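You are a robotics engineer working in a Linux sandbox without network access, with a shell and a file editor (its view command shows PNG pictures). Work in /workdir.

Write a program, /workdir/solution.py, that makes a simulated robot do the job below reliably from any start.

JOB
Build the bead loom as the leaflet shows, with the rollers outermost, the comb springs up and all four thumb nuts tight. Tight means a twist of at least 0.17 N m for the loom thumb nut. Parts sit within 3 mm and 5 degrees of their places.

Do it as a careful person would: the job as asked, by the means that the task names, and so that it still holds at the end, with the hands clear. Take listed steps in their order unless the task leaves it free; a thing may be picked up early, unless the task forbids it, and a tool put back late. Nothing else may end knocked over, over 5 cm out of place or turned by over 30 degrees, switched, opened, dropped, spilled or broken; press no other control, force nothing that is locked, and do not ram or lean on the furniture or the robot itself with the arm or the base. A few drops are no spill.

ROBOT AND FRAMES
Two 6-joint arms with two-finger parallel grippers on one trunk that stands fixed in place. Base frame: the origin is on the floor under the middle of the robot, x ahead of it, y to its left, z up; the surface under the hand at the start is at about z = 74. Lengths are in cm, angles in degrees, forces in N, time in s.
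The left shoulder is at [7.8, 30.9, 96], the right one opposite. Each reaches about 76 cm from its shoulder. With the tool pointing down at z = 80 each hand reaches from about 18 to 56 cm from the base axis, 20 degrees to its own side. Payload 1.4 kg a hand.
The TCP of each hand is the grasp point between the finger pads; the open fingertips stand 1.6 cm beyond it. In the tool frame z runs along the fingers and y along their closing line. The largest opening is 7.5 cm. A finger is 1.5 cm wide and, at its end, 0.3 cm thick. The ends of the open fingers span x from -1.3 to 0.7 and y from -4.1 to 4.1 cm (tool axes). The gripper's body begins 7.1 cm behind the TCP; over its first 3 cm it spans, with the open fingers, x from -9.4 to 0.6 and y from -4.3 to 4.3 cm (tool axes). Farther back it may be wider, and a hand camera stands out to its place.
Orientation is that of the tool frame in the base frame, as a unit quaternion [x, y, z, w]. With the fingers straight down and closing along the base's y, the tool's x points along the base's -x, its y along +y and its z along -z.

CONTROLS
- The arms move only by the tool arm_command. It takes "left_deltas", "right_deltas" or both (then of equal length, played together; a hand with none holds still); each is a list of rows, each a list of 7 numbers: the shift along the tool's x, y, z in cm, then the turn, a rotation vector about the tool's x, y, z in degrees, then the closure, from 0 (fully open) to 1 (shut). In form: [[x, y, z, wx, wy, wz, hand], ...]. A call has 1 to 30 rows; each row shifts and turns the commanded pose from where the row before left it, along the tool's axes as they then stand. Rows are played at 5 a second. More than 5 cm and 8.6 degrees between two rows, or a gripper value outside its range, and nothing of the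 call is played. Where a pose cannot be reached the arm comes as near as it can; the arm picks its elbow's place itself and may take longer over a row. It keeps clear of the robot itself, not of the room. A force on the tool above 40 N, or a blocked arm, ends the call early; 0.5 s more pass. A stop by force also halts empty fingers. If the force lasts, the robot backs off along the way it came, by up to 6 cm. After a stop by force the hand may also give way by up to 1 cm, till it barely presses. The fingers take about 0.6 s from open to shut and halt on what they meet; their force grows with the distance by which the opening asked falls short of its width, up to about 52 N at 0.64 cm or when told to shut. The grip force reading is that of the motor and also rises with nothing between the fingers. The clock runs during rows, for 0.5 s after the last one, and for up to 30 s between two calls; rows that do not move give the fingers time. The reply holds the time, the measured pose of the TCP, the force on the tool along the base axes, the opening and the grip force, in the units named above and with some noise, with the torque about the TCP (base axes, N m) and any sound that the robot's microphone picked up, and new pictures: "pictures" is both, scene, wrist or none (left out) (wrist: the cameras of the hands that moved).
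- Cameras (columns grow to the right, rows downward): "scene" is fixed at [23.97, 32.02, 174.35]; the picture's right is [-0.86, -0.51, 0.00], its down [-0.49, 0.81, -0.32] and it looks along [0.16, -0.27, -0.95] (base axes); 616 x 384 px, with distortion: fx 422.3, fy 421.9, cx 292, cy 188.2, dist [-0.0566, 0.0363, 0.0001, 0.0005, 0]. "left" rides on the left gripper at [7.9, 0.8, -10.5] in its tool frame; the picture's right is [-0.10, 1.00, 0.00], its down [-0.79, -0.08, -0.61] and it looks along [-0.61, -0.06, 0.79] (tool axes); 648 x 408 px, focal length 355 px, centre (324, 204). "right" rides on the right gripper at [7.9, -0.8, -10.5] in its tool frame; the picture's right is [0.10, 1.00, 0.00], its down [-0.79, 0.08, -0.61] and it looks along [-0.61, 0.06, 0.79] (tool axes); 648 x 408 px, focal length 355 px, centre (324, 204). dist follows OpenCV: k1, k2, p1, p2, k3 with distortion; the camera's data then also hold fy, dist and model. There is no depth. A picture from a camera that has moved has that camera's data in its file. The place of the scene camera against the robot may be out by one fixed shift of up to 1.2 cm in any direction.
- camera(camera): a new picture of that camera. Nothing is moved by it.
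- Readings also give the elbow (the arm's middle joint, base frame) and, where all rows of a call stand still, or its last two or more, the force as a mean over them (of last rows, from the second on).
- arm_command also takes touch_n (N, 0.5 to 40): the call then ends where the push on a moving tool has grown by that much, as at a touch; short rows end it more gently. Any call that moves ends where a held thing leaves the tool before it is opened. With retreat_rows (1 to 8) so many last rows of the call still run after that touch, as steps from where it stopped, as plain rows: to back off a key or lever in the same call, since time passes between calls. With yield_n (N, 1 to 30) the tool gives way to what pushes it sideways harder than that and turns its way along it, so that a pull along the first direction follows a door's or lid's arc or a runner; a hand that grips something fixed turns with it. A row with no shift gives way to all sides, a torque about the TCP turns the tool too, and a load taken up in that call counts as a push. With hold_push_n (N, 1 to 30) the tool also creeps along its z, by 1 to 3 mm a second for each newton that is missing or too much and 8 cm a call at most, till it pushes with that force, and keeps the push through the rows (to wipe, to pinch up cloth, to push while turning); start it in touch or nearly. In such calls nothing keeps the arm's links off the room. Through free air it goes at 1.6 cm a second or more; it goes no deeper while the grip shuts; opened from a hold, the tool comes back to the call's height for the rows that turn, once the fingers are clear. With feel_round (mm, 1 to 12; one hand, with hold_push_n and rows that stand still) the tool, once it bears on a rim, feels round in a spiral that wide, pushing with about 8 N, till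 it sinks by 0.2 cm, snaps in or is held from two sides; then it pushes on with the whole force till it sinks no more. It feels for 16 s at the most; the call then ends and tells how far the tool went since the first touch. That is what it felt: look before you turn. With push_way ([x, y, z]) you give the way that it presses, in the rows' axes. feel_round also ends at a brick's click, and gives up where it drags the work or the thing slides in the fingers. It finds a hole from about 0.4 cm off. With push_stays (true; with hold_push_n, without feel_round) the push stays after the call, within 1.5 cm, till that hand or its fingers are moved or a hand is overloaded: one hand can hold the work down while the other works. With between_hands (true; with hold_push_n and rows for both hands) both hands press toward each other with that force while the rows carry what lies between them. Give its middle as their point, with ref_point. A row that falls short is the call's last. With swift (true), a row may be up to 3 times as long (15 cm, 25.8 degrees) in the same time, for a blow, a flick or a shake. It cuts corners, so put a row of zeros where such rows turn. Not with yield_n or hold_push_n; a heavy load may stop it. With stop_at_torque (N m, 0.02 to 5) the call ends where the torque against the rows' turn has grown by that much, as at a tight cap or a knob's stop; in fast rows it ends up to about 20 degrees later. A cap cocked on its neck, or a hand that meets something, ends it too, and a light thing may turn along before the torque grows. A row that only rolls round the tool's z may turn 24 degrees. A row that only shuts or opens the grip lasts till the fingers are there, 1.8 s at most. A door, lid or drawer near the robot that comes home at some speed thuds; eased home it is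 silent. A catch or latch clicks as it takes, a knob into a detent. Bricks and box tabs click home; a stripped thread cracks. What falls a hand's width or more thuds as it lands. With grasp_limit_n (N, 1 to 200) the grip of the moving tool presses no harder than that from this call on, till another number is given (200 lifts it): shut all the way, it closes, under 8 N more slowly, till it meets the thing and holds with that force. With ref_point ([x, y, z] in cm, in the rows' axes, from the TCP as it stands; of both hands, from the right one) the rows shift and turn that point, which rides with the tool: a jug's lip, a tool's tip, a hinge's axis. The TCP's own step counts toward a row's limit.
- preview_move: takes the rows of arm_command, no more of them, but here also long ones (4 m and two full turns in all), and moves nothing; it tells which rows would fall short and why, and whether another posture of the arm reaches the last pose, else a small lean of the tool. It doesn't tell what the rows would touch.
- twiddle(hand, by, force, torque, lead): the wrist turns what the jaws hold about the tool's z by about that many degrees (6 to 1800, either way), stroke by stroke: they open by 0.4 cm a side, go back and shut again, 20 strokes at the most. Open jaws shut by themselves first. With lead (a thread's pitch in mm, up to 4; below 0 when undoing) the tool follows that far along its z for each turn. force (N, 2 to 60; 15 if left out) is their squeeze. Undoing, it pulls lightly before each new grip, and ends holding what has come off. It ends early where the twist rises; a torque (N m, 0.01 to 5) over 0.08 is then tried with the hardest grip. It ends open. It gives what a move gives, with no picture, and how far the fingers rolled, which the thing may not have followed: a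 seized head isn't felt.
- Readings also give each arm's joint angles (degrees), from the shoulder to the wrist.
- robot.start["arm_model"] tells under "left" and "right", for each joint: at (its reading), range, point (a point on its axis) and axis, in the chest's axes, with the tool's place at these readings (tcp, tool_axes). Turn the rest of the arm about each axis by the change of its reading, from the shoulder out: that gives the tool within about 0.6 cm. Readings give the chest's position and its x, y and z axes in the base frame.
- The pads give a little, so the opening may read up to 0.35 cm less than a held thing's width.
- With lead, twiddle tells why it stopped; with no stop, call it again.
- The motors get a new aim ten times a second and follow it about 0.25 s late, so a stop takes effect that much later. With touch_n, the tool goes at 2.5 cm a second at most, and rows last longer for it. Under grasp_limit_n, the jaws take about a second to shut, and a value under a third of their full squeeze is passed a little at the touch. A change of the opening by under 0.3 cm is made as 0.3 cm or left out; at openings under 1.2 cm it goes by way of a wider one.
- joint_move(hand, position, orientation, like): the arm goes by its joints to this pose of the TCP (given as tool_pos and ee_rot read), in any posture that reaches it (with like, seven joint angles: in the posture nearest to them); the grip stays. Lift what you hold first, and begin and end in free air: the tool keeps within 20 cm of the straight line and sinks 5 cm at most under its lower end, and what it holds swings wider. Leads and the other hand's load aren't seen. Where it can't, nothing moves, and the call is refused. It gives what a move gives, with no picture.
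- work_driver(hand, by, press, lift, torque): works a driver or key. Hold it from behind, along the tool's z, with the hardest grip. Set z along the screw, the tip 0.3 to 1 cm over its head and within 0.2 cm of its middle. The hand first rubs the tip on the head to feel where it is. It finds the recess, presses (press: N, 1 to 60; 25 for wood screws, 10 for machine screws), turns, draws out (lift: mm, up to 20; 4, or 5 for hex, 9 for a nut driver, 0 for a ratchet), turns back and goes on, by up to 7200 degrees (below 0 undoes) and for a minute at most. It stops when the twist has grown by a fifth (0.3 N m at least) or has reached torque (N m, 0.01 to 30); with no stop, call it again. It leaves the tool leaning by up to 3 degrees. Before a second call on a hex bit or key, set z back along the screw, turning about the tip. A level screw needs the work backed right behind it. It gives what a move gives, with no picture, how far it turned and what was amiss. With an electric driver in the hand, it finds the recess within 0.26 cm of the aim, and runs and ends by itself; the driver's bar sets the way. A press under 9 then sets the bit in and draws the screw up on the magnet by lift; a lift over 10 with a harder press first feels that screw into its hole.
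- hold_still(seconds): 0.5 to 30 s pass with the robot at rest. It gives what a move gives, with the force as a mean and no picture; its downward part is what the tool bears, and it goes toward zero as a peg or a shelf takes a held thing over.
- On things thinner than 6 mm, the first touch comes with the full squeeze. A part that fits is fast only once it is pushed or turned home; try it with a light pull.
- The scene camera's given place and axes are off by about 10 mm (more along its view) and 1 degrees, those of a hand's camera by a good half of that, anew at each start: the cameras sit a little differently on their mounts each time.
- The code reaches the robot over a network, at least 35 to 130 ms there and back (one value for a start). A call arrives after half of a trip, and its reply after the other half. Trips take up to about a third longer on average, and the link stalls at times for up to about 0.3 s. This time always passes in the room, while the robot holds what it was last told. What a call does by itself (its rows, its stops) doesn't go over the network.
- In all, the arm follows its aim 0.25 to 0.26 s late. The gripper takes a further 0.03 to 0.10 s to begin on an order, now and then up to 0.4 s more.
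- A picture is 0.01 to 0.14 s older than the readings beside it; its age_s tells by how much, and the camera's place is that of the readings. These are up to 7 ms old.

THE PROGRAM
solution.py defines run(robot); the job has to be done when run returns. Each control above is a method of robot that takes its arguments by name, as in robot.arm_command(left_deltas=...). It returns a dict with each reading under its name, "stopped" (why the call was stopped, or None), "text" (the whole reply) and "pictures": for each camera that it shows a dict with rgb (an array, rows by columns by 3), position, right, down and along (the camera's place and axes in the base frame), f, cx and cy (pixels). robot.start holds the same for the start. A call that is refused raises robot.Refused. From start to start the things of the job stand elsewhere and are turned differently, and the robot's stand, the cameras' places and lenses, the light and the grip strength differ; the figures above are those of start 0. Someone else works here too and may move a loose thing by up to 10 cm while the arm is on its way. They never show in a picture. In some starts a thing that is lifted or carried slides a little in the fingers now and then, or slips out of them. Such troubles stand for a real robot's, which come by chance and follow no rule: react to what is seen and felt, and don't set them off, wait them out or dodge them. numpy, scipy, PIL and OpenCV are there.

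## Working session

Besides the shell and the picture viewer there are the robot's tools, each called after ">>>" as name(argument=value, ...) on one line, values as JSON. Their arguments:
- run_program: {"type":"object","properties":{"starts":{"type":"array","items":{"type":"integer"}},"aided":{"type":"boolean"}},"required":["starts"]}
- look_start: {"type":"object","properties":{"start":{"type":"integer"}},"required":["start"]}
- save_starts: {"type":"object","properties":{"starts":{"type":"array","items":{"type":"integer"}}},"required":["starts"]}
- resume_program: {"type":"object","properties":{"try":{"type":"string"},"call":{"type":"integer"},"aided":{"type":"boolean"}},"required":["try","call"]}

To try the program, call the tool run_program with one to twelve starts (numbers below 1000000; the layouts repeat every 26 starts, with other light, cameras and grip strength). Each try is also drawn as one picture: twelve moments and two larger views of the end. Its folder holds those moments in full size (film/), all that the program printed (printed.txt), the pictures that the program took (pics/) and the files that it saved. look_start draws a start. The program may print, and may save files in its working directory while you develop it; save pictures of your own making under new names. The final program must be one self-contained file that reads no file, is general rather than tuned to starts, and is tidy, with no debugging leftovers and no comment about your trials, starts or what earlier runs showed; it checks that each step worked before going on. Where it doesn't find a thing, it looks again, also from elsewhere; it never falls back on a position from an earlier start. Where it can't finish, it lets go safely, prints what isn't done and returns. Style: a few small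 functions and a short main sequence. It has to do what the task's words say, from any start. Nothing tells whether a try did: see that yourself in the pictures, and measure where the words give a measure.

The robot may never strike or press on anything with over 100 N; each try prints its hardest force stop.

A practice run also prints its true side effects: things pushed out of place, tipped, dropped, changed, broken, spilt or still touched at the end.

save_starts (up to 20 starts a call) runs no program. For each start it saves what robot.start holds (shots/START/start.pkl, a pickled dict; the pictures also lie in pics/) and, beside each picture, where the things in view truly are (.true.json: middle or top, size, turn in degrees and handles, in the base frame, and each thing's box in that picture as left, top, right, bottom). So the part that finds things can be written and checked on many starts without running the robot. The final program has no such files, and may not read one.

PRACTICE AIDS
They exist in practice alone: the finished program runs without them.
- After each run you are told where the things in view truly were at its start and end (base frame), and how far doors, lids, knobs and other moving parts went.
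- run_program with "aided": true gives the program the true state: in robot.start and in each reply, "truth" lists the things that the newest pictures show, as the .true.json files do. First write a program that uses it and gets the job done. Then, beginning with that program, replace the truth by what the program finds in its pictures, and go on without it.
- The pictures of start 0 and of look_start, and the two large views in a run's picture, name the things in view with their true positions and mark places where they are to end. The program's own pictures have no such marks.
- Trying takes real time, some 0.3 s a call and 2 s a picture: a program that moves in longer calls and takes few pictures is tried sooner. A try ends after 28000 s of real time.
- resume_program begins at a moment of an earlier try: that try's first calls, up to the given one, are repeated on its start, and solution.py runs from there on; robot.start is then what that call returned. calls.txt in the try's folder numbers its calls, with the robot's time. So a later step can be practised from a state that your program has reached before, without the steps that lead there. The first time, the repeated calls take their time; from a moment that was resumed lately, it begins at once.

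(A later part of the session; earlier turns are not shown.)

```bash
cd /workdir && cat src/d_hand.py src/e_arm.py
```

```text
# ---------------------------------------------------------------- the hand

OPEN = 7.5
FINGERTIPS = (0, 0, 1.6)


def finger(side):
    """A finger whose pad lies at y = 0 and whose back is towards that side."""
    tip = [(0.65, 0, 1.6), (0.65, 0.3, 1.6), (-0.81, 0, 1.6), (-0.81, 0.3, 1.6)]
    knee = [(0.62, 0.05, -1.0), (0.62, 0.72, -1.0), (-2.93, 0.1, -1.0), (-2.93, 0.6, -1.0)]
    root = [(0.6, 0.15, -4.6), (0.6, 2.21, -4.6), (-5.87, 0.23, -4.6), (-5.87, 2.0, -4.6)]
    pieces = [np.array(tip + knee), np.array(knee + root), box((-9, 0.7), (0.1, 2.45), (-7.1, -4.6))]
    return Shape([piece * [1, side, 1] for piece in pieces], step=0.45)


FINGERS = {side: finger(side) for side in (-1, 1)}
PALM = Shape([box((-9.4, 0.8), 4.8, (-10.1, -6.4))], step=1.5)
CAMERA_POINTS = np.array(list(itertools.product((6.6, 8.4, 10.2), (-2.4, -1.2, 0, 1.2, 2.4), (-13, -11, -9))))
WRIST_POINTS = np.vstack([rod(4.5, -26, -11, 8), circle(7.0, -16.6, 16)]) - [4.4, 0, 0]
SIGHT_LINE = np.linspace([7.9, 0, -10.5], [1.6, 0, -1.2], 10)     # from the camera towards the fingertips


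def hand_bodies(tool, gap):
    return [(PALM, tool)] + [(shape, tool @ shift(y=side * gap / 2)) for side, shape in FINGERS.items()]


def hand_points(gap):
    """Points all over the hand and its camera, in the tool's frame."""
    clouds = [carry(pose, np.vstack([shape.corners, shape.edges[shape.edges[:, Z] > -1.5, :3], shape.edges[::4, :3]]))
              for shape, pose in hand_bodies(np.eye(4), gap)]
    return np.vstack(clouds + [CAMERA_POINTS, WRIST_POINTS])


def finger_outline(gap, camera_y):
    """The fingers' edges that stand out against the table in the hand's own camera."""
    lines = []
    for side in (-1, 1):
        edges = [((0.63, 0.31, 1.45), (0.63, 0.72, -0.85)), ((0.63, 0.72, -1.0), (0.64, 2.21, -4.6)),
                 ((0.63, 0.05, 1.6), (0.63, 0.26, 1.6))]
        if gap / 2 - side * camera_y > 0.6:
            edges += [((-0.83, 0.01, 1.59), (-5.67, 0.23, -4.46)), ((0.63, 0.01, 1.6), (-0.83, 0.01, 1.59))]
        for ends in edges:
            start, end = (np.array(ends) + [0, gap / 2, 0]) * [1, side, 1]
            lines.append(edge_samples(start, end, np.zeros(3), np.zeros(3), 0.25))
    return np.vstack(lines)


def fit_camera_mount(views, gaps, mount):
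    """The camera's pose in the tool's frame, from pictures of the fingers at several gaps."""
    outlines = [finger_outline(gap, mount[Y, 3]) for gap in gaps]

    def pixels(steps, view, outline):
        return view.project(carry(view.eye @ inv(twist(steps) @ mount), outline[:, :3]))

    def nearness(view):
        contrast = norm(np.dstack(np.gradient(cv2.GaussianBlur(view.image, (0, 0), 1), axis=(0, 1))), axis=2)
        grey = cv2.dilate(view.masks["grey"].astype(np.uint8), np.ones((7, 7)))
        return cv2.distanceTransform(((contrast < 4) | (grey == 0)).astype(np.uint8), cv2.DIST_L2, 3)

    spread = np.array([0.6, 0.6, 0.6, 0.7, 0.7, 0.7])
    maps, best = [nearness(view) for view in views], None
    for _ in range(4):
        step = np.zeros(6)
        for width, limit in ((1, 20), (0.4, 8), (0.15, 4)):
            steps = step + RANDOM.normal(size=(2500, 6)) * spread * width
            cost = sum(np.minimum(sample(near, pixels(steps, view, outline)), limit).mean(1)
                       for near, view, outline in zip(maps, views, outlines))
            step = steps[cost.argmin()]
        for reach in (6, 4, 3, 2, 2):
            found = []
            for view, outline in zip(views, outlines):
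                places, normals = view.edge_pixels(outline, view.eye @ inv(twist(step) @ mount))
                offsets, contrast = view.nearest_edges(places, normals, reach)
                found.append((view, outline[contrast > 8], (places + offsets[:, None] * normals)[contrast > 8], normals[contrast > 8]))
            fit = least_squares(lambda s: np.concatenate([((pixels(s, v, o) - p) * n).sum(1) for v, o, p, n in found] + [0.2 * s / spread]),
                                step, loss="cauchy", f_scale=reach / 5)
            step = fit.x
        share = (abs(fit.fun[:-6]) < 0.7).sum() / sum(map(len, outlines))
        if best is None or share > best[0]:
            best = share, twist(step) @ mount
        if share > 0.8:
            break
    return best


# ---------------------------------------------------------------- the arms

DOWN = turn(Y, 180)
WRIST = shift(4.4, 0, 16.63)
LINKS = np.array([26.4, 25.224, 7.4])
ELBOW_BEND = 13.76
LOWEST = np.array([-140, -60, 24, -86, -86, -116.0])
HIGHEST = np.array([140, 110, 165, 86, 86, 116.0])
STIFFNESS = np.array([80, 80, 80, 10, 10, 10.0])            # N m for each radian that a joint trails its command
FRICTION = np.array([0.45, 0.6, 0.47, 1.04, 1.1, 0.85])     # how far a moving joint trails its command,
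DRAG = np.array([0, 0.81, 0.59, 0.18, 0, 0])                # and how much farther for its burden
SAG = np.array([0, 0.41, -0.12, 0.44, -0.24, 0])            # how far its burden bends a joint beyond its reading
DROOP = np.array([0.05, 0.38, 0.22, 0.05, 0, -0.05])        # how far a free joint rests beyond its command
PLAY = np.array([0.14, 0.06, 0.03, 0.08, 0.11, 0.09])       # how far a link trails its motor ...
PLAY_LAG = np.array([0.12, 1.6, 0.95, 0.35, 0.35, 0.3])     # ... once the motor trails its command by this much
PRELOAD = np.array([0.22, 0, 0, -0.55, 0.6, 0.45])          # too little to move a joint, enough to take up its play
KICK = np.array([1.3, 0.35, 0.56, 1.75, 1.65, 1.25])        # the least pulse that moves a joint without burden,
KICK_GAIN = np.array([0.55, 0.5, 0.6, 0.42, 0.38, 0.42])    # its step for each degree more,
KICK_SCATTER = np.array([0.15, 0.15, 0.25, 0.12, 0.08, 0.08])   # and how much such steps vary
MOST_LAG = 8.0
STRETCHED = 55                                              # with the elbow straighter than this, the joints wander
FLEX = 0.025                                                # cm that the links give for each newton
JOINT_SETS = np.array(list(itertools.product((0, 1), repeat=6)))[1:]
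SHOULDER = np.eye(6)[1]
NUDGES = np.vstack([np.zeros(6), np.eye(6) * 0.01])
FOLDED = np.array([25, -2, 96, 76, 0, 0.0])
SAFE_HEIGHT = TABLE + 12.5
DOUBT = np.array([3.0] * 3 + [4.0] * 3 + [3.0] * 3 + [0.8] * 2 + [0.08] * 3 + [0.3] * 3)


class Trouble(Exception):
    """A step did not work out and has to be planned anew."""


class OutOfReach(Trouble):
    """The arm cannot get to a pose."""


def pointing(yaw, pitch=0.0, roll=0.0):
    """The tool's orientation, its fingers leaning forward by the pitch."""
    return turn(Z, yaw) @ turn(Y, -np.asarray(pitch)) @ turn(X, roll) @ DOWN


def link_angles(q):
    return np.radians(np.cumsum(q[..., 1:4], -1) - [0, ELBOW_BEND, 0])


def wrist_turn(q):
    return turn(Y, q[..., 1:4].sum(-1) - 180) @ turn(X, q[..., 4]) @ turn(Z, q[..., 5]) @ DOWN


def forward(q):
    """The tool's pose relative to the shoulder for joint angles."""
    links = link_angles(q)
    return turn(Z, q[..., 0]) @ shift(2 + np.sin(links) @ LINKS, 0, np.cos(links) @ LINKS) @ wrist_turn(q) @ WRIST


def inverse(pose):
    """Joint angles for a pose relative to the shoulder; NaN where it is out of reach."""
    x, y, z = np.moveaxis(spot(pose @ inv(WRIST)), -1, 0)
    swing = np.degrees(np.arctan2(y, x))
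    m = turn(Z, -swing) @ pose @ DOWN
    lean = np.arctan2(m[..., 0, 2], m[..., 2, 2]) + np.pi
    out, up = np.hypot(x, y) - 2 - LINKS[2] * np.sin(lean), z - LINKS[2] * np.cos(lean)
    cosine = (out ** 2 + up ** 2 - LINKS[0] ** 2 - LINKS[1] ** 2) / (2 * LINKS[0] * LINKS[1])
    elbow = np.arccos(np.where(abs(cosine) <= 1, cosine, np.nan))
    shoulder = np.arctan2(out, up) - np.arctan2(LINKS[1] * np.sin(elbow), LINKS[0] + LINKS[1] * np.cos(elbow))
    rest = [shoulder, elbow, lean - shoulder - elbow, -np.arcsin(np.clip(m[..., 1, 2], -1, 1)), np.arctan2(m[..., 1, 0], m[..., 1, 1])]
    return np.stack([swing, *np.degrees(rest)], -1) + [0, 0, ELBOW_BEND, -ELBOW_BEND, 0, 0]


def burden(q):
    """A measure of how hard the arm's own weight turns each joint."""
    upper, fore, last = np.moveaxis(np.sin(link_angles(q)), -1, 0)
    hand = wrist_turn(q)[..., :3, :3] @ [-0.22, 0, 1]
    outer, none = last + hand[..., 0], 0 * last
    return np.stack([none, upper + 0.7 * fore + 0.2 * outer, fore + 0.3 * outer, outer, hand[..., 1], none], -1)


def friction(q):
    return FRICTION + DRAG * abs(burden(q))


def lead(q, change, share):
    """How far the command has to be ahead of the joints for them to make such a change."""
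    return (share * friction(q) + PLAY) * np.sign(change) * (abs(change) > 0.06) - DROOP


def joint_room(q):
    """Distance to the nearest joint limit, of which a straight elbow is the worst; negative beyond it or out of reach."""
    return np.nan_to_num(np.minimum((q - LOWEST) / [1, 1, 2.5, 1, 1, 1], HIGHEST - q).min(-1), nan=-99)


def best_pulse(misses, joint_sets):
    """The small change of one of those sets of joints that does most against the misses, with the least scatter."""
    slopes = (misses[0] - misses[1:]).T / 0.01 * joint_sets[:, None]
    effort = np.eye(6) * (0.3 + 0.004 * (slopes ** 2).sum(1, keepdims=True))
    changes = np.linalg.solve(slopes.transpose(0, 2, 1) @ slopes + effort, (misses[0] @ slopes)[..., None])
    left = misses[0] - (slopes @ changes)[..., 0]
    costs = (left ** 2).sum(1) + (changes * (effort @ changes)).sum((1, 2)) + 0.15 * ((slopes * KICK_SCATTER) ** 2).sum((1, 2))
    change = changes[costs.argmin(), :, 0]
    return change / max(1, (abs(change) / [1.1, 0.8, 0.8, 1.1, 1.1, 1.1]).max())


def eased(start, end, count):
    share = np.arange(1, count + 1) / count
    return start + (0.5 * share + 0.5 * share ** 2 * (3 - 2 * share))[:, None] * (end - start)


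class Arm:
    """One arm. Poses are true ones: the readings corrected by what the camera has shown."""

    def __init__(self, robot, name):
        self.robot, self.name, self.side = robot, name, 1 if name == "left" else -1
        self.shoulder = shift(6, 30 * self.side, 96)
        self.errors = np.zeros(len(DOUBT))
        self.mount = shift(7.94, 0.77 * self.side, -10.48) @ turn(Z, 5.6 * self.side) @ turn(Y, -37.7) @ turn(Z, 90)
        self.mat = np.log([94.0, 114.0, 92.0])
        self.closure, self.load, self.kicks = 0.0, None, np.array([KICK, KICK])
        self.setbacks = []      # the poses in which it has had trouble
        self.read(robot.start)
        self.command, self.unsynced = self.motors.copy(), 0

    def read(self, reply):
        """Takes in a reply; the rounded joint readings are sharpened by the tool's pose."""
        a = reply[self.name + "_joint angles"]
        q = np.array([-self.side * a[0], a[1], a[3], a[4], self.side * (a[5] - 90), self.side * a[6]])
        pose = shift(*reply[self.name + "_tool_pos"])
        pose[:3, :3] = Rotation.from_quat(reply[self.name + "_ee_rot"]).as_matrix()
        misses = untwist(inv(pose) @ self.shoulder @ forward(q + NUDGES)) / np.repeat([0.008, 0.035], 3)
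        slopes = np.vstack([(misses[1:] - misses[0]).T / 0.01, np.eye(6) / 0.03])
        self.motors = q - np.linalg.lstsq(slopes, np.r_[misses[0], np.zeros(6)], rcond=None)[0]
        self.gap, self.reply = reply[self.name + "_finger_gap"], reply

    @property
    def angles(self):
        return self.motors - PLAY * np.clip((self.command - self.motors + DROOP) / PLAY_LAG, -1, 1)

    @property
    def tool(self):
        return self.pose_at(self.angles)

    def pose_at(self, angles, errors=None):
        e = self.errors if errors is None else errors
        return self.shoulder @ twist(np.r_[e[6:11], 0]) @ forward(angles + SAG * burden(angles) + e[:6]) @ twist(e[11:])

    def angles_for(self, pose):
        e = self.errors
        q = inverse(inv(self.shoulder @ twist(np.r_[e[6:11], 0])) @ pose @ inv(twist(e[11:]))) - e[:6]
        return q - SAG * burden(q)

    def resync(self):
        """Sets the commanded pose outright to where the arm stands, since it drifts from the sum of many rows."""
        q = np.clip(self.motors - DROOP, LOWEST, HIGHEST)
        pose = self.shoulder @ forward(q)
        with contextlib.suppress(self.robot.Refused):
            self.read(self.robot.joint_move(hand=self.name, position=spot(pose).tolist(),
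                                            orientation=Rotation.from_matrix(pose[:3, :3]).as_quat().tolist()))
            self.command, self.unsynced = q, 0

    def play(self, commands, closures=None, **options):
        """Runs through commanded joint angles, one to a row. Returns why the robot stopped, if it did."""
        closures = np.broadcast_to(self.closure if closures is None else closures, len(commands))
        rows, ends = [], [self.command]
        for command, closure in zip(np.clip(commands, LOWEST - 2, HIGHEST + 2), closures):
            for parts in itertools.count(1):
                path = np.linspace(ends[-1], command, parts + 1)
                steps = untwist(inv(forward(path[:-1])) @ forward(path[1:]))
                if max(norm(steps[:, :3], axis=1).max() / 4.9, norm(steps[:, 3:], axis=1).max() / 8.5) < 1 + 2 * ("swift" in options):
                    break
            rows += [[*map(float, step), float(closure)] for step in steps]
            ends += list(path[1:])
        for first in range(0, len(rows), 30):
            batch = rows[first:first + 30]
            self.read(self.robot.arm_command(**{self.name + "_deltas": batch}, **options))
            self.command, self.closure, self.unsynced = ends[first + len(batch)], batch[-1][6], self.unsynced + 1
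            stopped = self.reply["stopped"]
            if stopped or "out of reach" in self.reply["text"]:
                self.command = self.motors - DROOP
                self.resync()
                if not stopped and abs(ends[-1] - self.motors).max() > 4:
                    raise OutOfReach("the arm falls short")
                return stopped
        return None

    def commands_for(self, path, force=0.0):
        """Commands that take the joints along a path: they lead by the friction, and make the tool bear down with that force."""
        path = np.vstack([[self.angles] * 3, path, [path[-1]] * 2])
        changes = np.where(np.ptp(path, axis=0) > 0.1, path[3:] - path[:-3], 0)
        leads = lead(path[3:], 20 * changes, 0.9) + self.bearing(path[3:], force, FINGERTIPS)
        return np.vstack([self.angles + leads[0], path[3:] + leads])

    def follow(self, path, **options):
        self.check(self.play(self.commands_for(path), **options))

    def glide(self, goal, step=1.0):
        """Moves the tool straight to a pose, by about that many cm a row."""
        way = untwist(inv(self.tool) @ goal)
        count = int(max(norm(way[:3]) / step, norm(way[3:]) / (3 * step))) + 1
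        path = self.angles_for(self.tool @ twist(eased(np.zeros(6), way, count)))
        if joint_room(path).min() < -1.5:
            raise OutOfReach("the way is out of reach")
        self.follow(path)

    def misses(self, goal, point):
        """How far a point of the tool is from its goal, as the arm stands and with each joint nudged.

        Sideways this counts from the line along which the shoulder alone would lower the point to its goal.
        """
        poses, goal = self.pose_at(self.angles + NUDGES) @ shift(*point), goal @ shift(*point)
        misses = np.c_[spot(goal) - spot(poses), untwist(goal @ inv(poses))[:, 3:]]
        fall = misses[2, :3] - misses[0, :3]
        misses[:, :2] -= misses[:, 2:3] * fall[:2] / fall[2]
        return misses

    def settle(self, goal, point=(0, 0, 0), within=0.05, above=0.0, tries=12, gently=False):
        """Pulses the joints till a point of the tool is at its goal, or that far above it. Returns the steps it took.

        Gently means with no pulses of the shoulder and the elbow, which may overshoot downward.
        """
        tolerances = np.r_[within, within, np.inf if gently else 0.22, np.array([1.1, 1.1, 0.7]) * (0.8 + 5 * within)]
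        joint_sets = JOINT_SETS[~JOINT_SETS[:, 1:3].any(1)] if gently else JOINT_SETS
        held_up = 0
        for count in range(tries):
            misses = self.misses(goal, point) + [0, 0, above, 0, 0, 0]
            too_high, misses = -misses[0, Z], misses / tolerances
            if (held_up := (held_up + 1) * (too_high > 0.55)) > 4:
                raise Trouble("something is in the way")
            if abs(too_high) > (0.25 if gently else 0.55):
                self.sink(too_high + 0.2 * np.sign(too_high))
            elif max(norm(misses[0, :2]), abs(misses[0, 2:]).max()) > 1:
                self.pulse(best_pulse(misses, joint_sets))
            else:
                return count
        return tries

    def pulse(self, change):
        """Makes a small change of the joints against their friction, and learns how hard each has to be kicked."""
        start, way = self.angles, np.sign(change) * (abs(change) > 0.02)
        sides = (way > 0).astype(int), np.arange(6)
        kick = np.where(way != 0, way * (self.kicks[sides] + 2 * (friction(start) - FRICTION)) + change / KICK_GAIN, PRELOAD)
        self.check(self.play(start - DROOP + [kick, PRELOAD + 0.7 * change]))
        short = way * (change - (self.angles - start)) / KICK_GAIN
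        self.kicks[sides] = np.clip(self.kicks[sides] + np.clip(0.6 * short, -0.3, 0.3), KICK - 0.7, KICK + 1.0)

    def sink(self, depth):
        """Lowers the tool, or lifts it, by the shoulder alone, while friction holds the other joints."""
        drop = (self.tool - self.pose_at(self.angles + SHOULDER))[Z, 3]
        command = self.angles + PRELOAD - DROOP
        self.check(self.play([command + SHOULDER * (np.sign(depth) * friction(command) + depth / drop * share) for share in (0, 0.5, 1, 1)]))

    def bearing(self, angles, force, point):
        """The lag of the joints that makes a point of the tool press down with that force."""
        heights = spot(self.pose_at(angles[..., None, :] + NUDGES) @ shift(*point))[..., Z]
        lag = np.degrees(force * np.degrees(heights[..., :1] - heights[..., 1:]) / STIFFNESS)
        return lag / np.maximum(1, abs(lag).max(-1, keepdims=True) / MOST_LAG)

    def bear(self, force, point):
        """Presses a point of the tool down where it stands."""
        command = self.angles - DROOP + SHOULDER * friction(self.angles) + self.bearing(self.angles, force, point)
        self.check(self.play([(self.command + command) / 2, command, command]))

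    def press(self, goal, force, point):
        """Takes a short step down to a pose, and bears on with that force."""
        angles = self.angles_for(goal)
        way = self.angles_for(shift(z=-1) @ goal) - angles
        command = angles + lead(angles, way, 0.7) + self.bearing(angles, force, point)
        self.check(self.play([(self.command + command) / 2, command, command]))

    def screw(self, point, turns, **options):
        """Turns the tool clockwise about a point's plumb line, a row to each angle, bearing down a little.

        Returns the twist that it meets in the end, or NaN if the twist has stopped it or made the pads slip.
        """
        path = self.angles_for(about(shift(*point), turn(Z, -turns)) @ self.tool)
        path = path[np.cumprod(joint_room(path) > -1) > 0]
        if not len(path):
            raise Trouble("the hand can turn no farther")
        stopped = self.play(self.commands_for(path, 3.0), **options)
        if stopped and ("torque" in stopped or "held thing" in stopped):
            return np.nan
        self.check(stopped)
        return self.reply[self.name + "_wrist_torque"][Z]

    def rest(self, **options):
        self.play([self.angles + PRELOAD - DROOP] * 2, **options)

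    def set_gap(self, gap, **options):
        """Lets the joints come to rest and moves the fingers."""
        self.play([self.angles + PRELOAD - DROOP] * 4, np.repeat([self.closure, np.clip(1 - gap / OPEN, 0, 1)], 2), **options)

    def points(self):
        """The hand and its load as points in the tool's frame."""
        load = [] if self.load is None else [carry(self.load.held, self.load.kind.shape.corners)]
        return np.vstack([hand_points(self.gap), *load])

    def way_out(self, angles, points):
        """Joint angles from these on up, till the hand is above everything on the table."""
        tool = self.pose_at(angles)
        rise = max(SAFE_HEIGHT - carry(tool, points)[:, Z].min(), 0)
        path = self.angles_for(shift(z=np.linspace(0, rise, 2 + int(rise / 1.8))[1:]) @ tool)
        path = [angles, *path[np.cumprod((joint_room(path) > 0) & (path[:, 2] > 33)) > 0]]
        while carry(self.pose_at(path[-1]), points)[:, Z].min() < SAFE_HEIGHT - 0.1 and path[-1][1] > LOWEST[1]:
            path.append(path[-1] - 1.5 * SHOULDER)

    def rise(self):
        if len(path := self.way_out(self.angles, self.points())[1:]):
            self.follow(path)

    def travel(self, goal, bodies):
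        """Goes up, across and down to a pose, drawing the arm in on the way if it has to."""
        points, end = self.points(), self.angles_for(goal)
        if joint_room(end) < -1.5:
            raise OutOfReach("the pose is out of reach")
        near = norm(spot(goal) - spot(self.tool)) < 6 and abs(end - self.angles).max() < 25
        if near and clearance(carry(self.pose_at(eased(self.angles, end, 6)), points), bodies).min() > 0.8:
            path = eased(self.angles, end, 4)
        else:
            up, down = self.way_out(self.angles, points), self.way_out(end, points)[::-1]
            middle = (up[-1] + down[0]) / 2
            ways = [self.across([up[-1], middle * (1 - pull) + pull * np.r_[middle[0], FOLDED[1:4], middle[4:]], down[0]], points)
                    for pull in (0, 0.4, 0.8)]
            across = max(ways, key=lambda way: clearance(carry(self.pose_at(way), points), bodies, 2.0).min().round(1))
            path = np.vstack([up[1:], across, down[1:]])
        self.follow(path)
        if norm(spot(forward(self.command) - forward(self.motors))) > 4 or abs(self.command - self.motors)[3:].max() > 7:
            raise Trouble("the arm does not follow")

    def across(self, stations, points):
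        first, middle, last = stations
        count = 2 + int(max((abs(last - first) / [3.5, 4, 6, 6, 6, 6]).max(), norm(middle - (first + last) / 2) / 3))
        share = eased(np.zeros(1), np.ones(1), count)
        path = first + share * (last - first) + 4 * share * (1 - share) * (middle - (first + last) / 2)
        path = np.vstack([first, path])
        for _ in range(3):
            poses = self.pose_at(path)
            lack = np.maximum(SAFE_HEIGHT - carry(poses, points)[..., Z].min(1), 0)
            path[:, 1] -= np.degrees(lack / norm(spot(poses) - spot(self.shoulder), axis=1))
        return path

    def check(self, stopped):
        if stopped:
            raise Trouble(stopped)

    def look(self):
        """Lets the joints come to rest and takes a picture."""
        if self.unsynced > 12 or abs(self.command - self.motors).max() > 3.5:
            self.resync()
        self.rest(pictures="wrist")
        pictures = self.reply.get("pictures") or self.robot.camera(camera=self.name)["pictures"]
        view = View(pictures[self.name], self.tool @ self.mount, hand_bodies(self.tool, self.gap), self.mat)
        self.mat = view.mat
        return view
```

```bash
cd /workdir && cat src/f_plan.py; cat dev/hooks.py
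```

```text
# ---------------------------------------------------------------- planning

ROBOT_STAND = Shape([box((-10, 12.5), 60, (60, 90)), box((-10, 18.5), 60, (60, 82))], step=20)
NEAREST_WRIST = 26.3
HOVER = 4.0
MARGIN = 0.75
REGRIP_COST = 5.0
STROKE_STEP = 7.5
FIRST_TURN = 70
AWKWARD_PICKS = [(0.6, 0.35, 0), (3, MARGIN, 20), (3, MARGIN, -20), (5, MARGIN, 40), (5, MARGIN, -40)]   # cost, margin, skew


def clearance(clouds, bodies, enough=1.0):
    """The least distance, up to `enough`, between each cloud of points and the bodies."""
    least = np.full(clouds.shape[:-1], enough)
    lows, highs = clouds.min((0, 1)), clouds.max((0, 1))
    for shape, pose in bodies:
        corners = carry(pose, shape.corners)
        low, high = corners.min(0) - enough, corners.max(0) + enough
        if (low < highs).all() and (high > lows).all():
            near = ((clouds > low) & (clouds < high)).all(-1)
            least[near] = np.minimum(least[near], shape.distances(carry(inv(pose), clouds[near])).min(-1))
    return least.min(-1)


def way_up(tool):
    """The steepest direction in which the hand can draw off without its pads touching the part."""
    closing = tool[..., :3, Y]
    return unit([0, 0, 1] - closing * closing[..., 2:])


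def raised(tool, height):
    return shift(*np.moveaxis(way_up(tool) * height, -1, 0)) @ tool


def approach_gap(width, margin=MARGIN):
    return np.minimum(width + 2 * margin, OPEN)


@dataclass
class Holds:
    """For each way to hold a part: its cost, the tool's pose, the gap on the way in, and the part's pose in the hand."""
    costs: np.ndarray
    tools: np.ndarray
    gaps: np.ndarray
    held: np.ndarray

    def improve(self, other, extra):
        better = other.costs + extra < self.costs
        self.costs[better] = other.costs[better] + extra
        self.tools[better], self.gaps[better], self.held[better] = other.tools[better], other.gaps[better], other.held[better]


def posture_costs(arm, tools, least_room, exact=False):
    """How awkward it is for the arm to come down to these poses, and if need be to aim exactly there."""
    lean = angle_between(tools[..., :3, Z], np.array([0, 0, -1]))
    usable = (lean < 75) & ((tools @ inv(WRIST))[..., X, 3] > NEAREST_WRIST)
    costs, tools, lean = np.full(lean.shape, np.inf), tools[usable], lean[usable]
    angles, roll = arm.angles_for(tools), abs(tools[:, Z, Y])
    room = np.minimum(joint_room(angles), joint_room(arm.angles_for(raised(tools, HOVER))))
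    terms = [lean / 40, 1.4 - room / 10, 2.5 * roll,
             (-arm.side * angles[:, 0] - 57) / 4,               # the forearm comes near the chest
             (STRETCHED + 3 - angles[:, 2]) / 12 * exact]
    total = (np.maximum(terms, 0) ** 2).sum(0) + 20 * ((lean > 66) | (roll > 0.45))
    for pose in arm.setbacks:
        same_turn = (tools * pose)[:, :3, :3].sum((1, 2)) > 2.75
        total += (norm(spot(tools) - spot(pose), axis=1) < 6) * (0.5 + same_turn)
    costs[usable] = np.where(room < least_room, np.inf, total)
    return costs


@functools.cache
def fouls(kind):
    """For each hold on a kind, whether the fingers would shut on something else of it than the faces meant."""
    clouds = [carry(hold, hand_points(width + 0.1) + [[[x, 0, 0]] for x in (-0.25, 0.25)]) for hold, width in zip(kind.holds, kind.widths)]
    return np.array([kind.shape.distances(cloud).min() < 0 for cloud in clouds])


def holds_on(arm, part, bodies, least_room, margin=MARGIN, skew=0):
    """The holds of an arm on a part. With a skew the fingers come down askew, and turn the part as they shut."""
    kind = part.kind
    square = part.pose @ kind.alike[:, None] @ kind.holds
    tools = about(shift(*np.moveaxis(spot(square @ shift(z=1.1)), -1, 0)), turn(Z, skew)) @ square
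    gaps = approach_gap(kind.widths, margin + abs(skew) / 30)
    floor = min(TABLE, carry(part.pose, kind.shape.corners)[:, Z].min())
    sight = angle_between(tools[..., :3, :3] @ unit(SIGHT_LINE[0] - SIGHT_LINE[-1]), np.array([0, 0, 1]))
    costs = posture_costs(arm, tools, least_room, part.seat is not None) + ((sight - 38) / (40 if part.seat is None else 20)) ** 2
    if kind is NUTS and part.seat is not None:
        # a nut gets its first turn in the hold in which it is put on
        costs = np.mean([np.roll(costs, step, 0) for step in range(FIRST_TURN // 10 + 1)], 0)
    costs[(costs > np.sort(costs, 0)[:12][-1]) | fouls(kind)] = np.inf
    for gap in set(gaps):
        chosen = np.isfinite(costs) & (gaps == gap)
        if chosen.any():
            clouds = carry(tools[chosen], hand_points(gap))
            free = clearance(clouds, bodies + [part.body] * (skew != 0))
            above = clouds[..., Z].min(1) - floor
            tight = 3 * np.clip(1 - free / 0.6, 0, 1) ** 2 + np.clip(1 - above / 0.3, 0, 1)
            hidden = clearance(carry(tools[chosen], SIGHT_LINE), bodies) < 0.2
            costs[chosen] += np.where((free > 0.05) & (above > 0.1), tight + 2 * hidden, np.inf)
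    best = costs.argmin(0), np.arange(len(gaps))
    return Holds(costs[best], tools[best], gaps, inv(square[best]) @ part.pose)


def picks_of(arm, part, bodies):
    """The holds on a part that lies somewhere, with the ones that are harder to take where it lies awkwardly."""
    holds = holds_on(arm, part, bodies, 2.0)
    for extra, margin, skew in AWKWARD_PICKS:
        if (holds.costs + part.kind.costs).min() > extra + 0.5:
            holds.improve(holds_on(arm, part, bodies, 2.0, margin, skew), extra)
    return holds


@dataclass
class Transfer:
    """One pick and one put with the same hold. Without a seat, the part is only set down for a new hold."""
    arm: Arm
    part: Part
    width: float
    gap: float
    pick: np.ndarray    # the tool's pose at the part
    held: np.ndarray    # the part's pose in the hand
    goal: np.ndarray    # the part's pose in the end
    seat: int
    cost: float


def best_transfer(bench, part, tables, place):
    """The cheapest direct transfer between two places."""
    options = []
    for arm in bench.arms:
        picks, puts = tables(arm, part), tables(arm, place)
        costs = picks.costs + puts.costs + part.kind.costs
        i = costs.argmin()
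        options.append(Transfer(arm, part, part.kind.widths[i], picks.gaps[i], picks.tools[i], picks.held[i],
                                puts.tools[i] @ picks.held[i], place.seat, costs[i]))
    return min(options, key=lambda transfer: transfer.cost)


def table_of_holds(bench, bodies_for):
    """A function that gives an arm's holds on a part or at a place, and works each out only once."""
    @functools.cache
    def tables(arm, part):
        if part in bench.parts:
            return picks_of(arm, part, bodies_for(part))
        return holds_on(arm, part, bodies_for(part), 5.0)
    return tables


def plan_next(bench, kind):
    """The transfer to make next so that all loose parts of a kind get to their seats most easily."""
    parts = sorted(bench.loose(kind), key=lambda part: part.pose[X, 3])
    if not parts:
        raise Trouble(f"no loose {kind.name} is to be seen")
    seats = {seat: Part(kind, bench.base @ kind.seats[seat], seat) for seat in bench.free_seats(kind)}
    now = table_of_holds(bench, lambda part: bench.bodies(part) if part in parts else bench.bodies(*parts))
    later = table_of_holds(bench, lambda part: bench.bodies(*parts))

    def cost(part, seat, tables):
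        ends = sum(min(tables(arm, end).costs.min() for arm in bench.arms) for end in (part, seats[seat]))
        return min(best_transfer(bench, part, tables, seats[seat]).cost, ends + REGRIP_COST, 99)

    def rest(part, seat):
        others = [other for other in parts if other is not part]
        return min(sum(cost(*pair, later) for pair in zip(others, order))
                   for order in itertools.permutations(set(seats) - {seat}))

    open_seats = [seat for seat in seats if seat < 2 or seat - 2 not in seats]
    in_the_way = [part for part in parts if bench.over_base(spot(part.pose))]
    part, seat = min(itertools.product(in_the_way or parts, open_seats),
                     key=lambda pair: cost(*pair, now) + rest(*pair) + 0.05 * parts.index(pair[0]))
    direct = best_transfer(bench, part, now, seats[seat])
    if direct.cost < REGRIP_COST:
        return direct
    return plan_regrip(bench, part, seats[seat], direct)


def plan_regrip(bench, part, seated, direct):
    """The first transfer of the cheapest chain of transfers from where the part lies to its seat."""
    tables = table_of_holds(bench, lambda _: bench.bodies(part))
    kind, best = part.kind, direct
    all_rests = kind.rests + [ROCKING] * (kind is COMBS and bool(part.pose[Z, Z] < 0.5))
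    for rests, enough in ((kind.rests[:1], 15), (all_rests, np.inf)):
        stops = [Part(kind, pose) for pose in bench.free_places(part, rests)]
        costs = np.array([[tables(arm, place).costs for arm in bench.arms] for place in [seated, *stops]])
        steps = (costs[:, None] + costs + kind.costs).min((2, 3)) + REGRIP_COST / 2
        to_go = np.array([0] + [0 if rocks(stop.pose) else np.inf for stop in stops])
        for _ in range(3):
            to_go = np.minimum(to_go, (steps + to_go).min(1))
        for stop, rest in zip(stops, to_go[1:]):
            first = best_transfer(bench, part, tables, stop)
            first.cost += rest
            best = min(best, first, key=lambda transfer: transfer.cost)
        if best.cost < enough:
            return best
    bench.forget(part)
    raise Trouble(f"no way to bring a {kind.name} to its place")


def plan_stroke(bench, nut):
    """An arm, and its tool's poses on a nut's seat along a clockwise stroke that is long and needs little lean."""
    seat, points, options = bench.base @ NUTS.seats[nut.seat], hand_points(approach_gap(NUTS.widths[0])), []
    for arm, lean in itertools.product(bench.arms, np.arange(-36, 37, 4)):
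        holds = turn(Z, -np.arange(0, 360, STROKE_STEP)) @ shift(z=0.013 * abs(lean) - 0.22) @ turn(Y, lean) @ DOWN @ shift(z=-1.6)
        costs = posture_costs(arm, seat @ holds, 4.0)
        if (usable := np.isfinite(costs)).any():
            costs[usable] += np.where(clearance(carry(seat @ holds[usable], points), bench.bodies(nut)) > 0.1, 0, np.inf)
        for count in range(4, 29, 2):
            strokes = (np.arange(len(holds))[:, None] + np.arange(count + 1)) % len(holds)
            totals = costs[strokes].mean(1) + 25 / count
            options.append((totals.min(), arm, holds[strokes[totals.argmin()]]))
    cost, arm, holds = min(options, key=lambda option: option[0])
    if not np.isfinite(cost):
        raise Trouble("no hand can turn the thumb nut")
    return arm, holds


def plan_set_down(bench, arm):
    """A free place for the load, as the hand now holds it."""
    part = arm.load
    poses = (np.array(bench.free_places(part, part.kind.rests)).reshape(-1, 1, 4, 4) @ part.kind.alike).reshape(-1, 4, 4)
    tools = poses @ inv(part.held)
    costs = posture_costs(arm, tools, 2.0)
    for index in costs.argsort()[:np.isfinite(costs).sum()]:
        cloud = carry(tools[index:index + 1], hand_points(approach_gap(part.width)))
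        if cloud[..., Z].min() > TABLE and clearance(cloud, bench.bodies())[0] > 0:
            return poses[index]
    raise Trouble(f"no place to set the {part.kind.name} down")


# ---- dev hooks
import pickle,time,traceback,os
np.set_printoptions(precision=2,suppress=True,linewidth=200)
LOG=open('log.txt','w'); T0=time.time(); CALLS=[0]; SIM=[0]; MAXCALLS=[2500]; VIEWS=[]
import builtins
def log(*a): builtins.print('[%d %.0fs]'%(CALLS[0],SIM[0]),*a,file=LOG,flush=True)
def fmt(T): return '%s'%untwist(T)
NAMES={id(v):k for k,v in list(globals().items()) if isinstance(v,Shape)}
class Spy:
    def __init__(s,r): s.r=r; s.start=r.start; s.Refused=r.Refused; s.truth=r.start.get('truth')
    def __getattr__(s,n):
        def f(**k):
            try: d=getattr(s.r,n)(**k)
            except s.r.Refused as e: CALLS[0]+=1; log('REFUSED',n,e); raise
            if CALLS[0]>=MAXCALLS[0]: raise SystemError('call cap')
            CALLS[0]+=1; SIM[0]=d.get('time',SIM[0]); s.truth=d.get('truth') or s.truth
            t=d['text']; extra=[l for l in t.split("\n") if not l.startswith(("time:","left_","right_","chest","picture","stops so"))and l.strip() and "joints allow a turn" not in l]
            if d.get('stopped') or (extra and n!='camera'): log('TEXT',n,d.get('stopped'),extra)
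            return d
        return f
_vinit=View.__init__
def vinit(s,picture,eye,hand,mat):
    _vinit(s,picture,eye,hand,mat); s.n=len(VIEWS); VIEWS.append(1)
    pickle.dump(dict(pic={k:(cv2.imencode('.png',v)[1] if k=='rgb' else v) for k,v in picture.items()},eye=eye,tool=hand[0][1],gap=2*abs((inv(hand[0][1])@hand[1][1])[1,3]),mat=mat),open('v%03d.pkl'%s.n,'wb'))
View.__init__=vinit
MATCHES=[]
_locate=View.locate
def locate(s,shape,colour,guess,spread,bodies=(),axes=None):
    m=_locate(s,shape,colour,guess,spread,bodies,axes); MATCHES.append((s.n,NAMES.get(id(shape),'FRAME'),guess,m.pose,m.seen,m.edges,m.colour,spread))
    if traceback.extract_stack()[-2].name!='find_on_patch': log('  v%d'%s.n,NAMES.get(id(shape),'FRAME'),'n%d e%.2f c%.2f'%(m.seen,m.edges,m.colour),'at',spot(m.pose),'d',spot(m.pose)-spot(guess),untwist(m.pose@inv(guess))[3:])
    return m
View.locate=locate
_fop=find_on_patch
def find_on_patch(view,shape,colour,pixels,*a,**k):
    m=_fop(view,shape,colour,pixels,*a,**k); log('  v%d patch'%view.n,NAMES.get(id(shape)),len(pixels),'n%d e%.2f c%.2f'%(m.seen,m.edges,m.colour),fmt(m.pose)); return m
_settle=Arm.settle
def settle(s,*a,**k):
    c=CALLS[0]; r=_settle(s,*a,**k); log('  settle in %d'%r,'miss',s.misses(a[0],a[1])[0]); return r
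Arm.settle=settle
def snapshot(b):
    return dict(calls=CALLS[0],arms=[{k:v for k,v in vars(a).items() if k not in('robot','reply','load')} for a in b.arms],loads=[b.parts.index(a.load) if a.load else None for a in b.arms],
        fixed={k:v for k,v in vars(b).items() if k not in('arms','parts','working','robot')},working=b.working and b.working.name,
        parts=[(KINDS.index(p.kind),{k:v for k,v in vars(p).items() if k!='kind'}) for p in b.parts])
def checkpoint(b,tag=''):
    pickle.dump(snapshot(b),open('state%04d.pkl'%CALLS[0],'wb')); pickle.dump(MATCHES,open('matches.pkl','wb')); log('CHECKPOINT',tag,'real %.0f cpu %.0f'%(time.time()-T0,time.process_time()))
def restore(robot,S):
    b=Bench(robot); vars(b).update(S['fixed']); b.parts=[Part(KINDS[k],**v) for k,v in S['parts']]; CALLS[0]=S['calls']
    for a,v,l in zip(b.arms,S['arms'],S['loads']): vars(a).update(v); a.load=None if l is None else b.parts[l]
    b.working={a.name:a for a in b.arms}.get(S['working']); return b
def show(b):
    log('base',fmt(b.base),'rack',b.rack is not None and fmt(b.rack),'tray',b.tray is not None and fmt(b.tray))
    for p in b.parts: log('   ',p.kind.name,p.seat,carry(p.pose,p.kind.shape.centre)[0],untwist(p.pose)[3:])
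PLAYS=[]
_play=Arm.play
def play(s,commands,closures=None,**o):
    c0,m0=s.command.copy(),s.motors.copy(); r=_play(s,commands,closures,**o); PLAYS.append((CALLS[0],s.name,c0,m0,np.array(commands),s.motors.copy(),s.reply['time'],s.reply[s.name+'_contact_force'],traceback.extract_stack()[-2].name,{k:v for k,v in s.reply.items() if k not in('pictures','text','truth')})); return r
Arm.play=play
def rep(arm,tag,goal=None,foot=np.eye(4)):
    r=arm.reply; log('  ',tag,'F',np.array(r[arm.name+'_contact_force']),'gap',arm.gap,'lag',arm.command-arm.motors,
      *(() if goal is None else ('off',spot(arm.tool@arm.load.held@foot)-spot(goal@foot),untwist(arm.tool@arm.load.held@inv(goal))[3:])))
def traced(name,before=None,after=None):
    f=globals()[name]
    def g(*a,**k):
        log(name.upper(),*(before(*a) if before else ()))
        try: r=f(*a,**k)
        except Trouble as t: log('TROUBLE in',name,t); raise
        if after: after(r,*a)
        return r
    globals()[name]=g
traced('plan_next',None,lambda t,b,k:log('  plan',k.name,t.arm.name,'seat',t.seat,'cost %.1f'%t.cost,'w',t.width,'pick',spot(t.pick),t.pick[:3,2],'put z',(t.goal@inv(t.part.pose)@t.pick)[:3,2]))
traced('take',None,lambda r,b,t:(rep(t.arm,'taken'),checkpoint(b,'taken')))
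traced('put',None,lambda r,b,t:checkpoint(b,'put'))
traced('lower',lambda arm,goal,*a:('off',spot(arm.tool@arm.load.held)-spot(goal),untwist(arm.tool@arm.load.held@inv(goal))[3:]))
for n in ('recover','set_down','let_go','plan_regrip'): traced(n)
_ho=height_over
def height_over(arm,goal):
    h=_ho(arm,goal)
    if height_over.last!=CALLS[0]: height_over.last=CALLS[0]; log('   ',PLAYS[-1][8],'h %.2f'%h,'xy',(spot(arm.tool@arm.load.held)-spot(goal))[:2],untwist(arm.tool@arm.load.held@inv(goal))[3:],'F',np.array(arm.reply[arm.name+'_contact_force']))
    return h
height_over.last=0
TROUBLES=[0,4]
_rec=recover
def recover(b):
    TROUBLES[0]+=1; checkpoint(b,'trouble')
    if TROUBLES[0]>=TROUBLES[1]: raise SystemError('too many troubles')
    return _rec(b)
def print(*a): log('PRINT',*a)
_screw=Arm.screw
def screw(s,axis,turns,**o):
    t0=s.tool; r=_screw(s,axis,turns,**o); d=untwist(inv(shift(*axis))@s.tool@inv(t0)@shift(*axis)); P=s.reply
    log('  SCREW stop',r,'of %.0f'%turns[-1],'went',d,'T',np.array(P[s.name+'_wrist_torque']),'F',np.array(P[s.name+'_contact_force']),'gap',s.gap,'grip',P[s.name+'_grasp_force'],'lag',s.command-s.motors)
    return r
Arm.screw=screw
def nut_truth(robot,at):
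    T=[t for t in (robot.truth['things'] if isinstance(robot.truth,dict) else robot.truth or []) if 'nut' in t['name']]
    return T and min(T,key=lambda t:norm(np.array(t['centre'])-at))
_lp=Bench.locate_part
def locate_part(b,view,part,*s):
    m=_lp(b,view,part,*s)
    if part.kind is NUTS and part.seat is not None:
        t=nut_truth(b.arms[0].robot,spot(part.pose)); log('  NUT',untwist(inv(b.base@NUTS.seats[part.seat])@part.pose)[:5],'truth',t and {k:v for k,v in t.items() if k not in('name','size','box')})
    if part.kind is CHEEKS: log('    proof %.2f'%part.proof)
    return m
Bench.locate_part=locate_part
traced('start_thread',None,lambda r,b,a:log('  caught',r))
traced('is_fast',None,lambda r,b,a:log('  fast',r))
_ss=sight_seat
def sight_seat(b,arm,seat):
    g=_ss(b,arm,seat)
    if arm.load.kind is NUTS:
        miss=spot(arm.load.pose)-spot(g)-[0,0,STUD_TIP]; sg=unit(spot(g)-spot(arm.tool@arm.mount)); t=nut_truth(arm.robot,spot(g))
        log('  nutmiss',miss,'perp %.2f'%norm(np.cross(miss,sg)),'tilt',untwist(arm.load.pose@inv(g))[3:5],'truth',t and t['centre'])
    return g
traced('tighten',None,lambda r,b,n:checkpoint(b,'tight'))
traced('plan_stroke',None,lambda r,b,n:log('  stroke',r[0].name,'lean %.0f'%angle_between(r[1][0][:3,2],np.array([0,0,-1])),len(r[1]),r[0].angles_for(b.base@NUTS.seats[n.seat]@r[1][[0,-1]])))
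```

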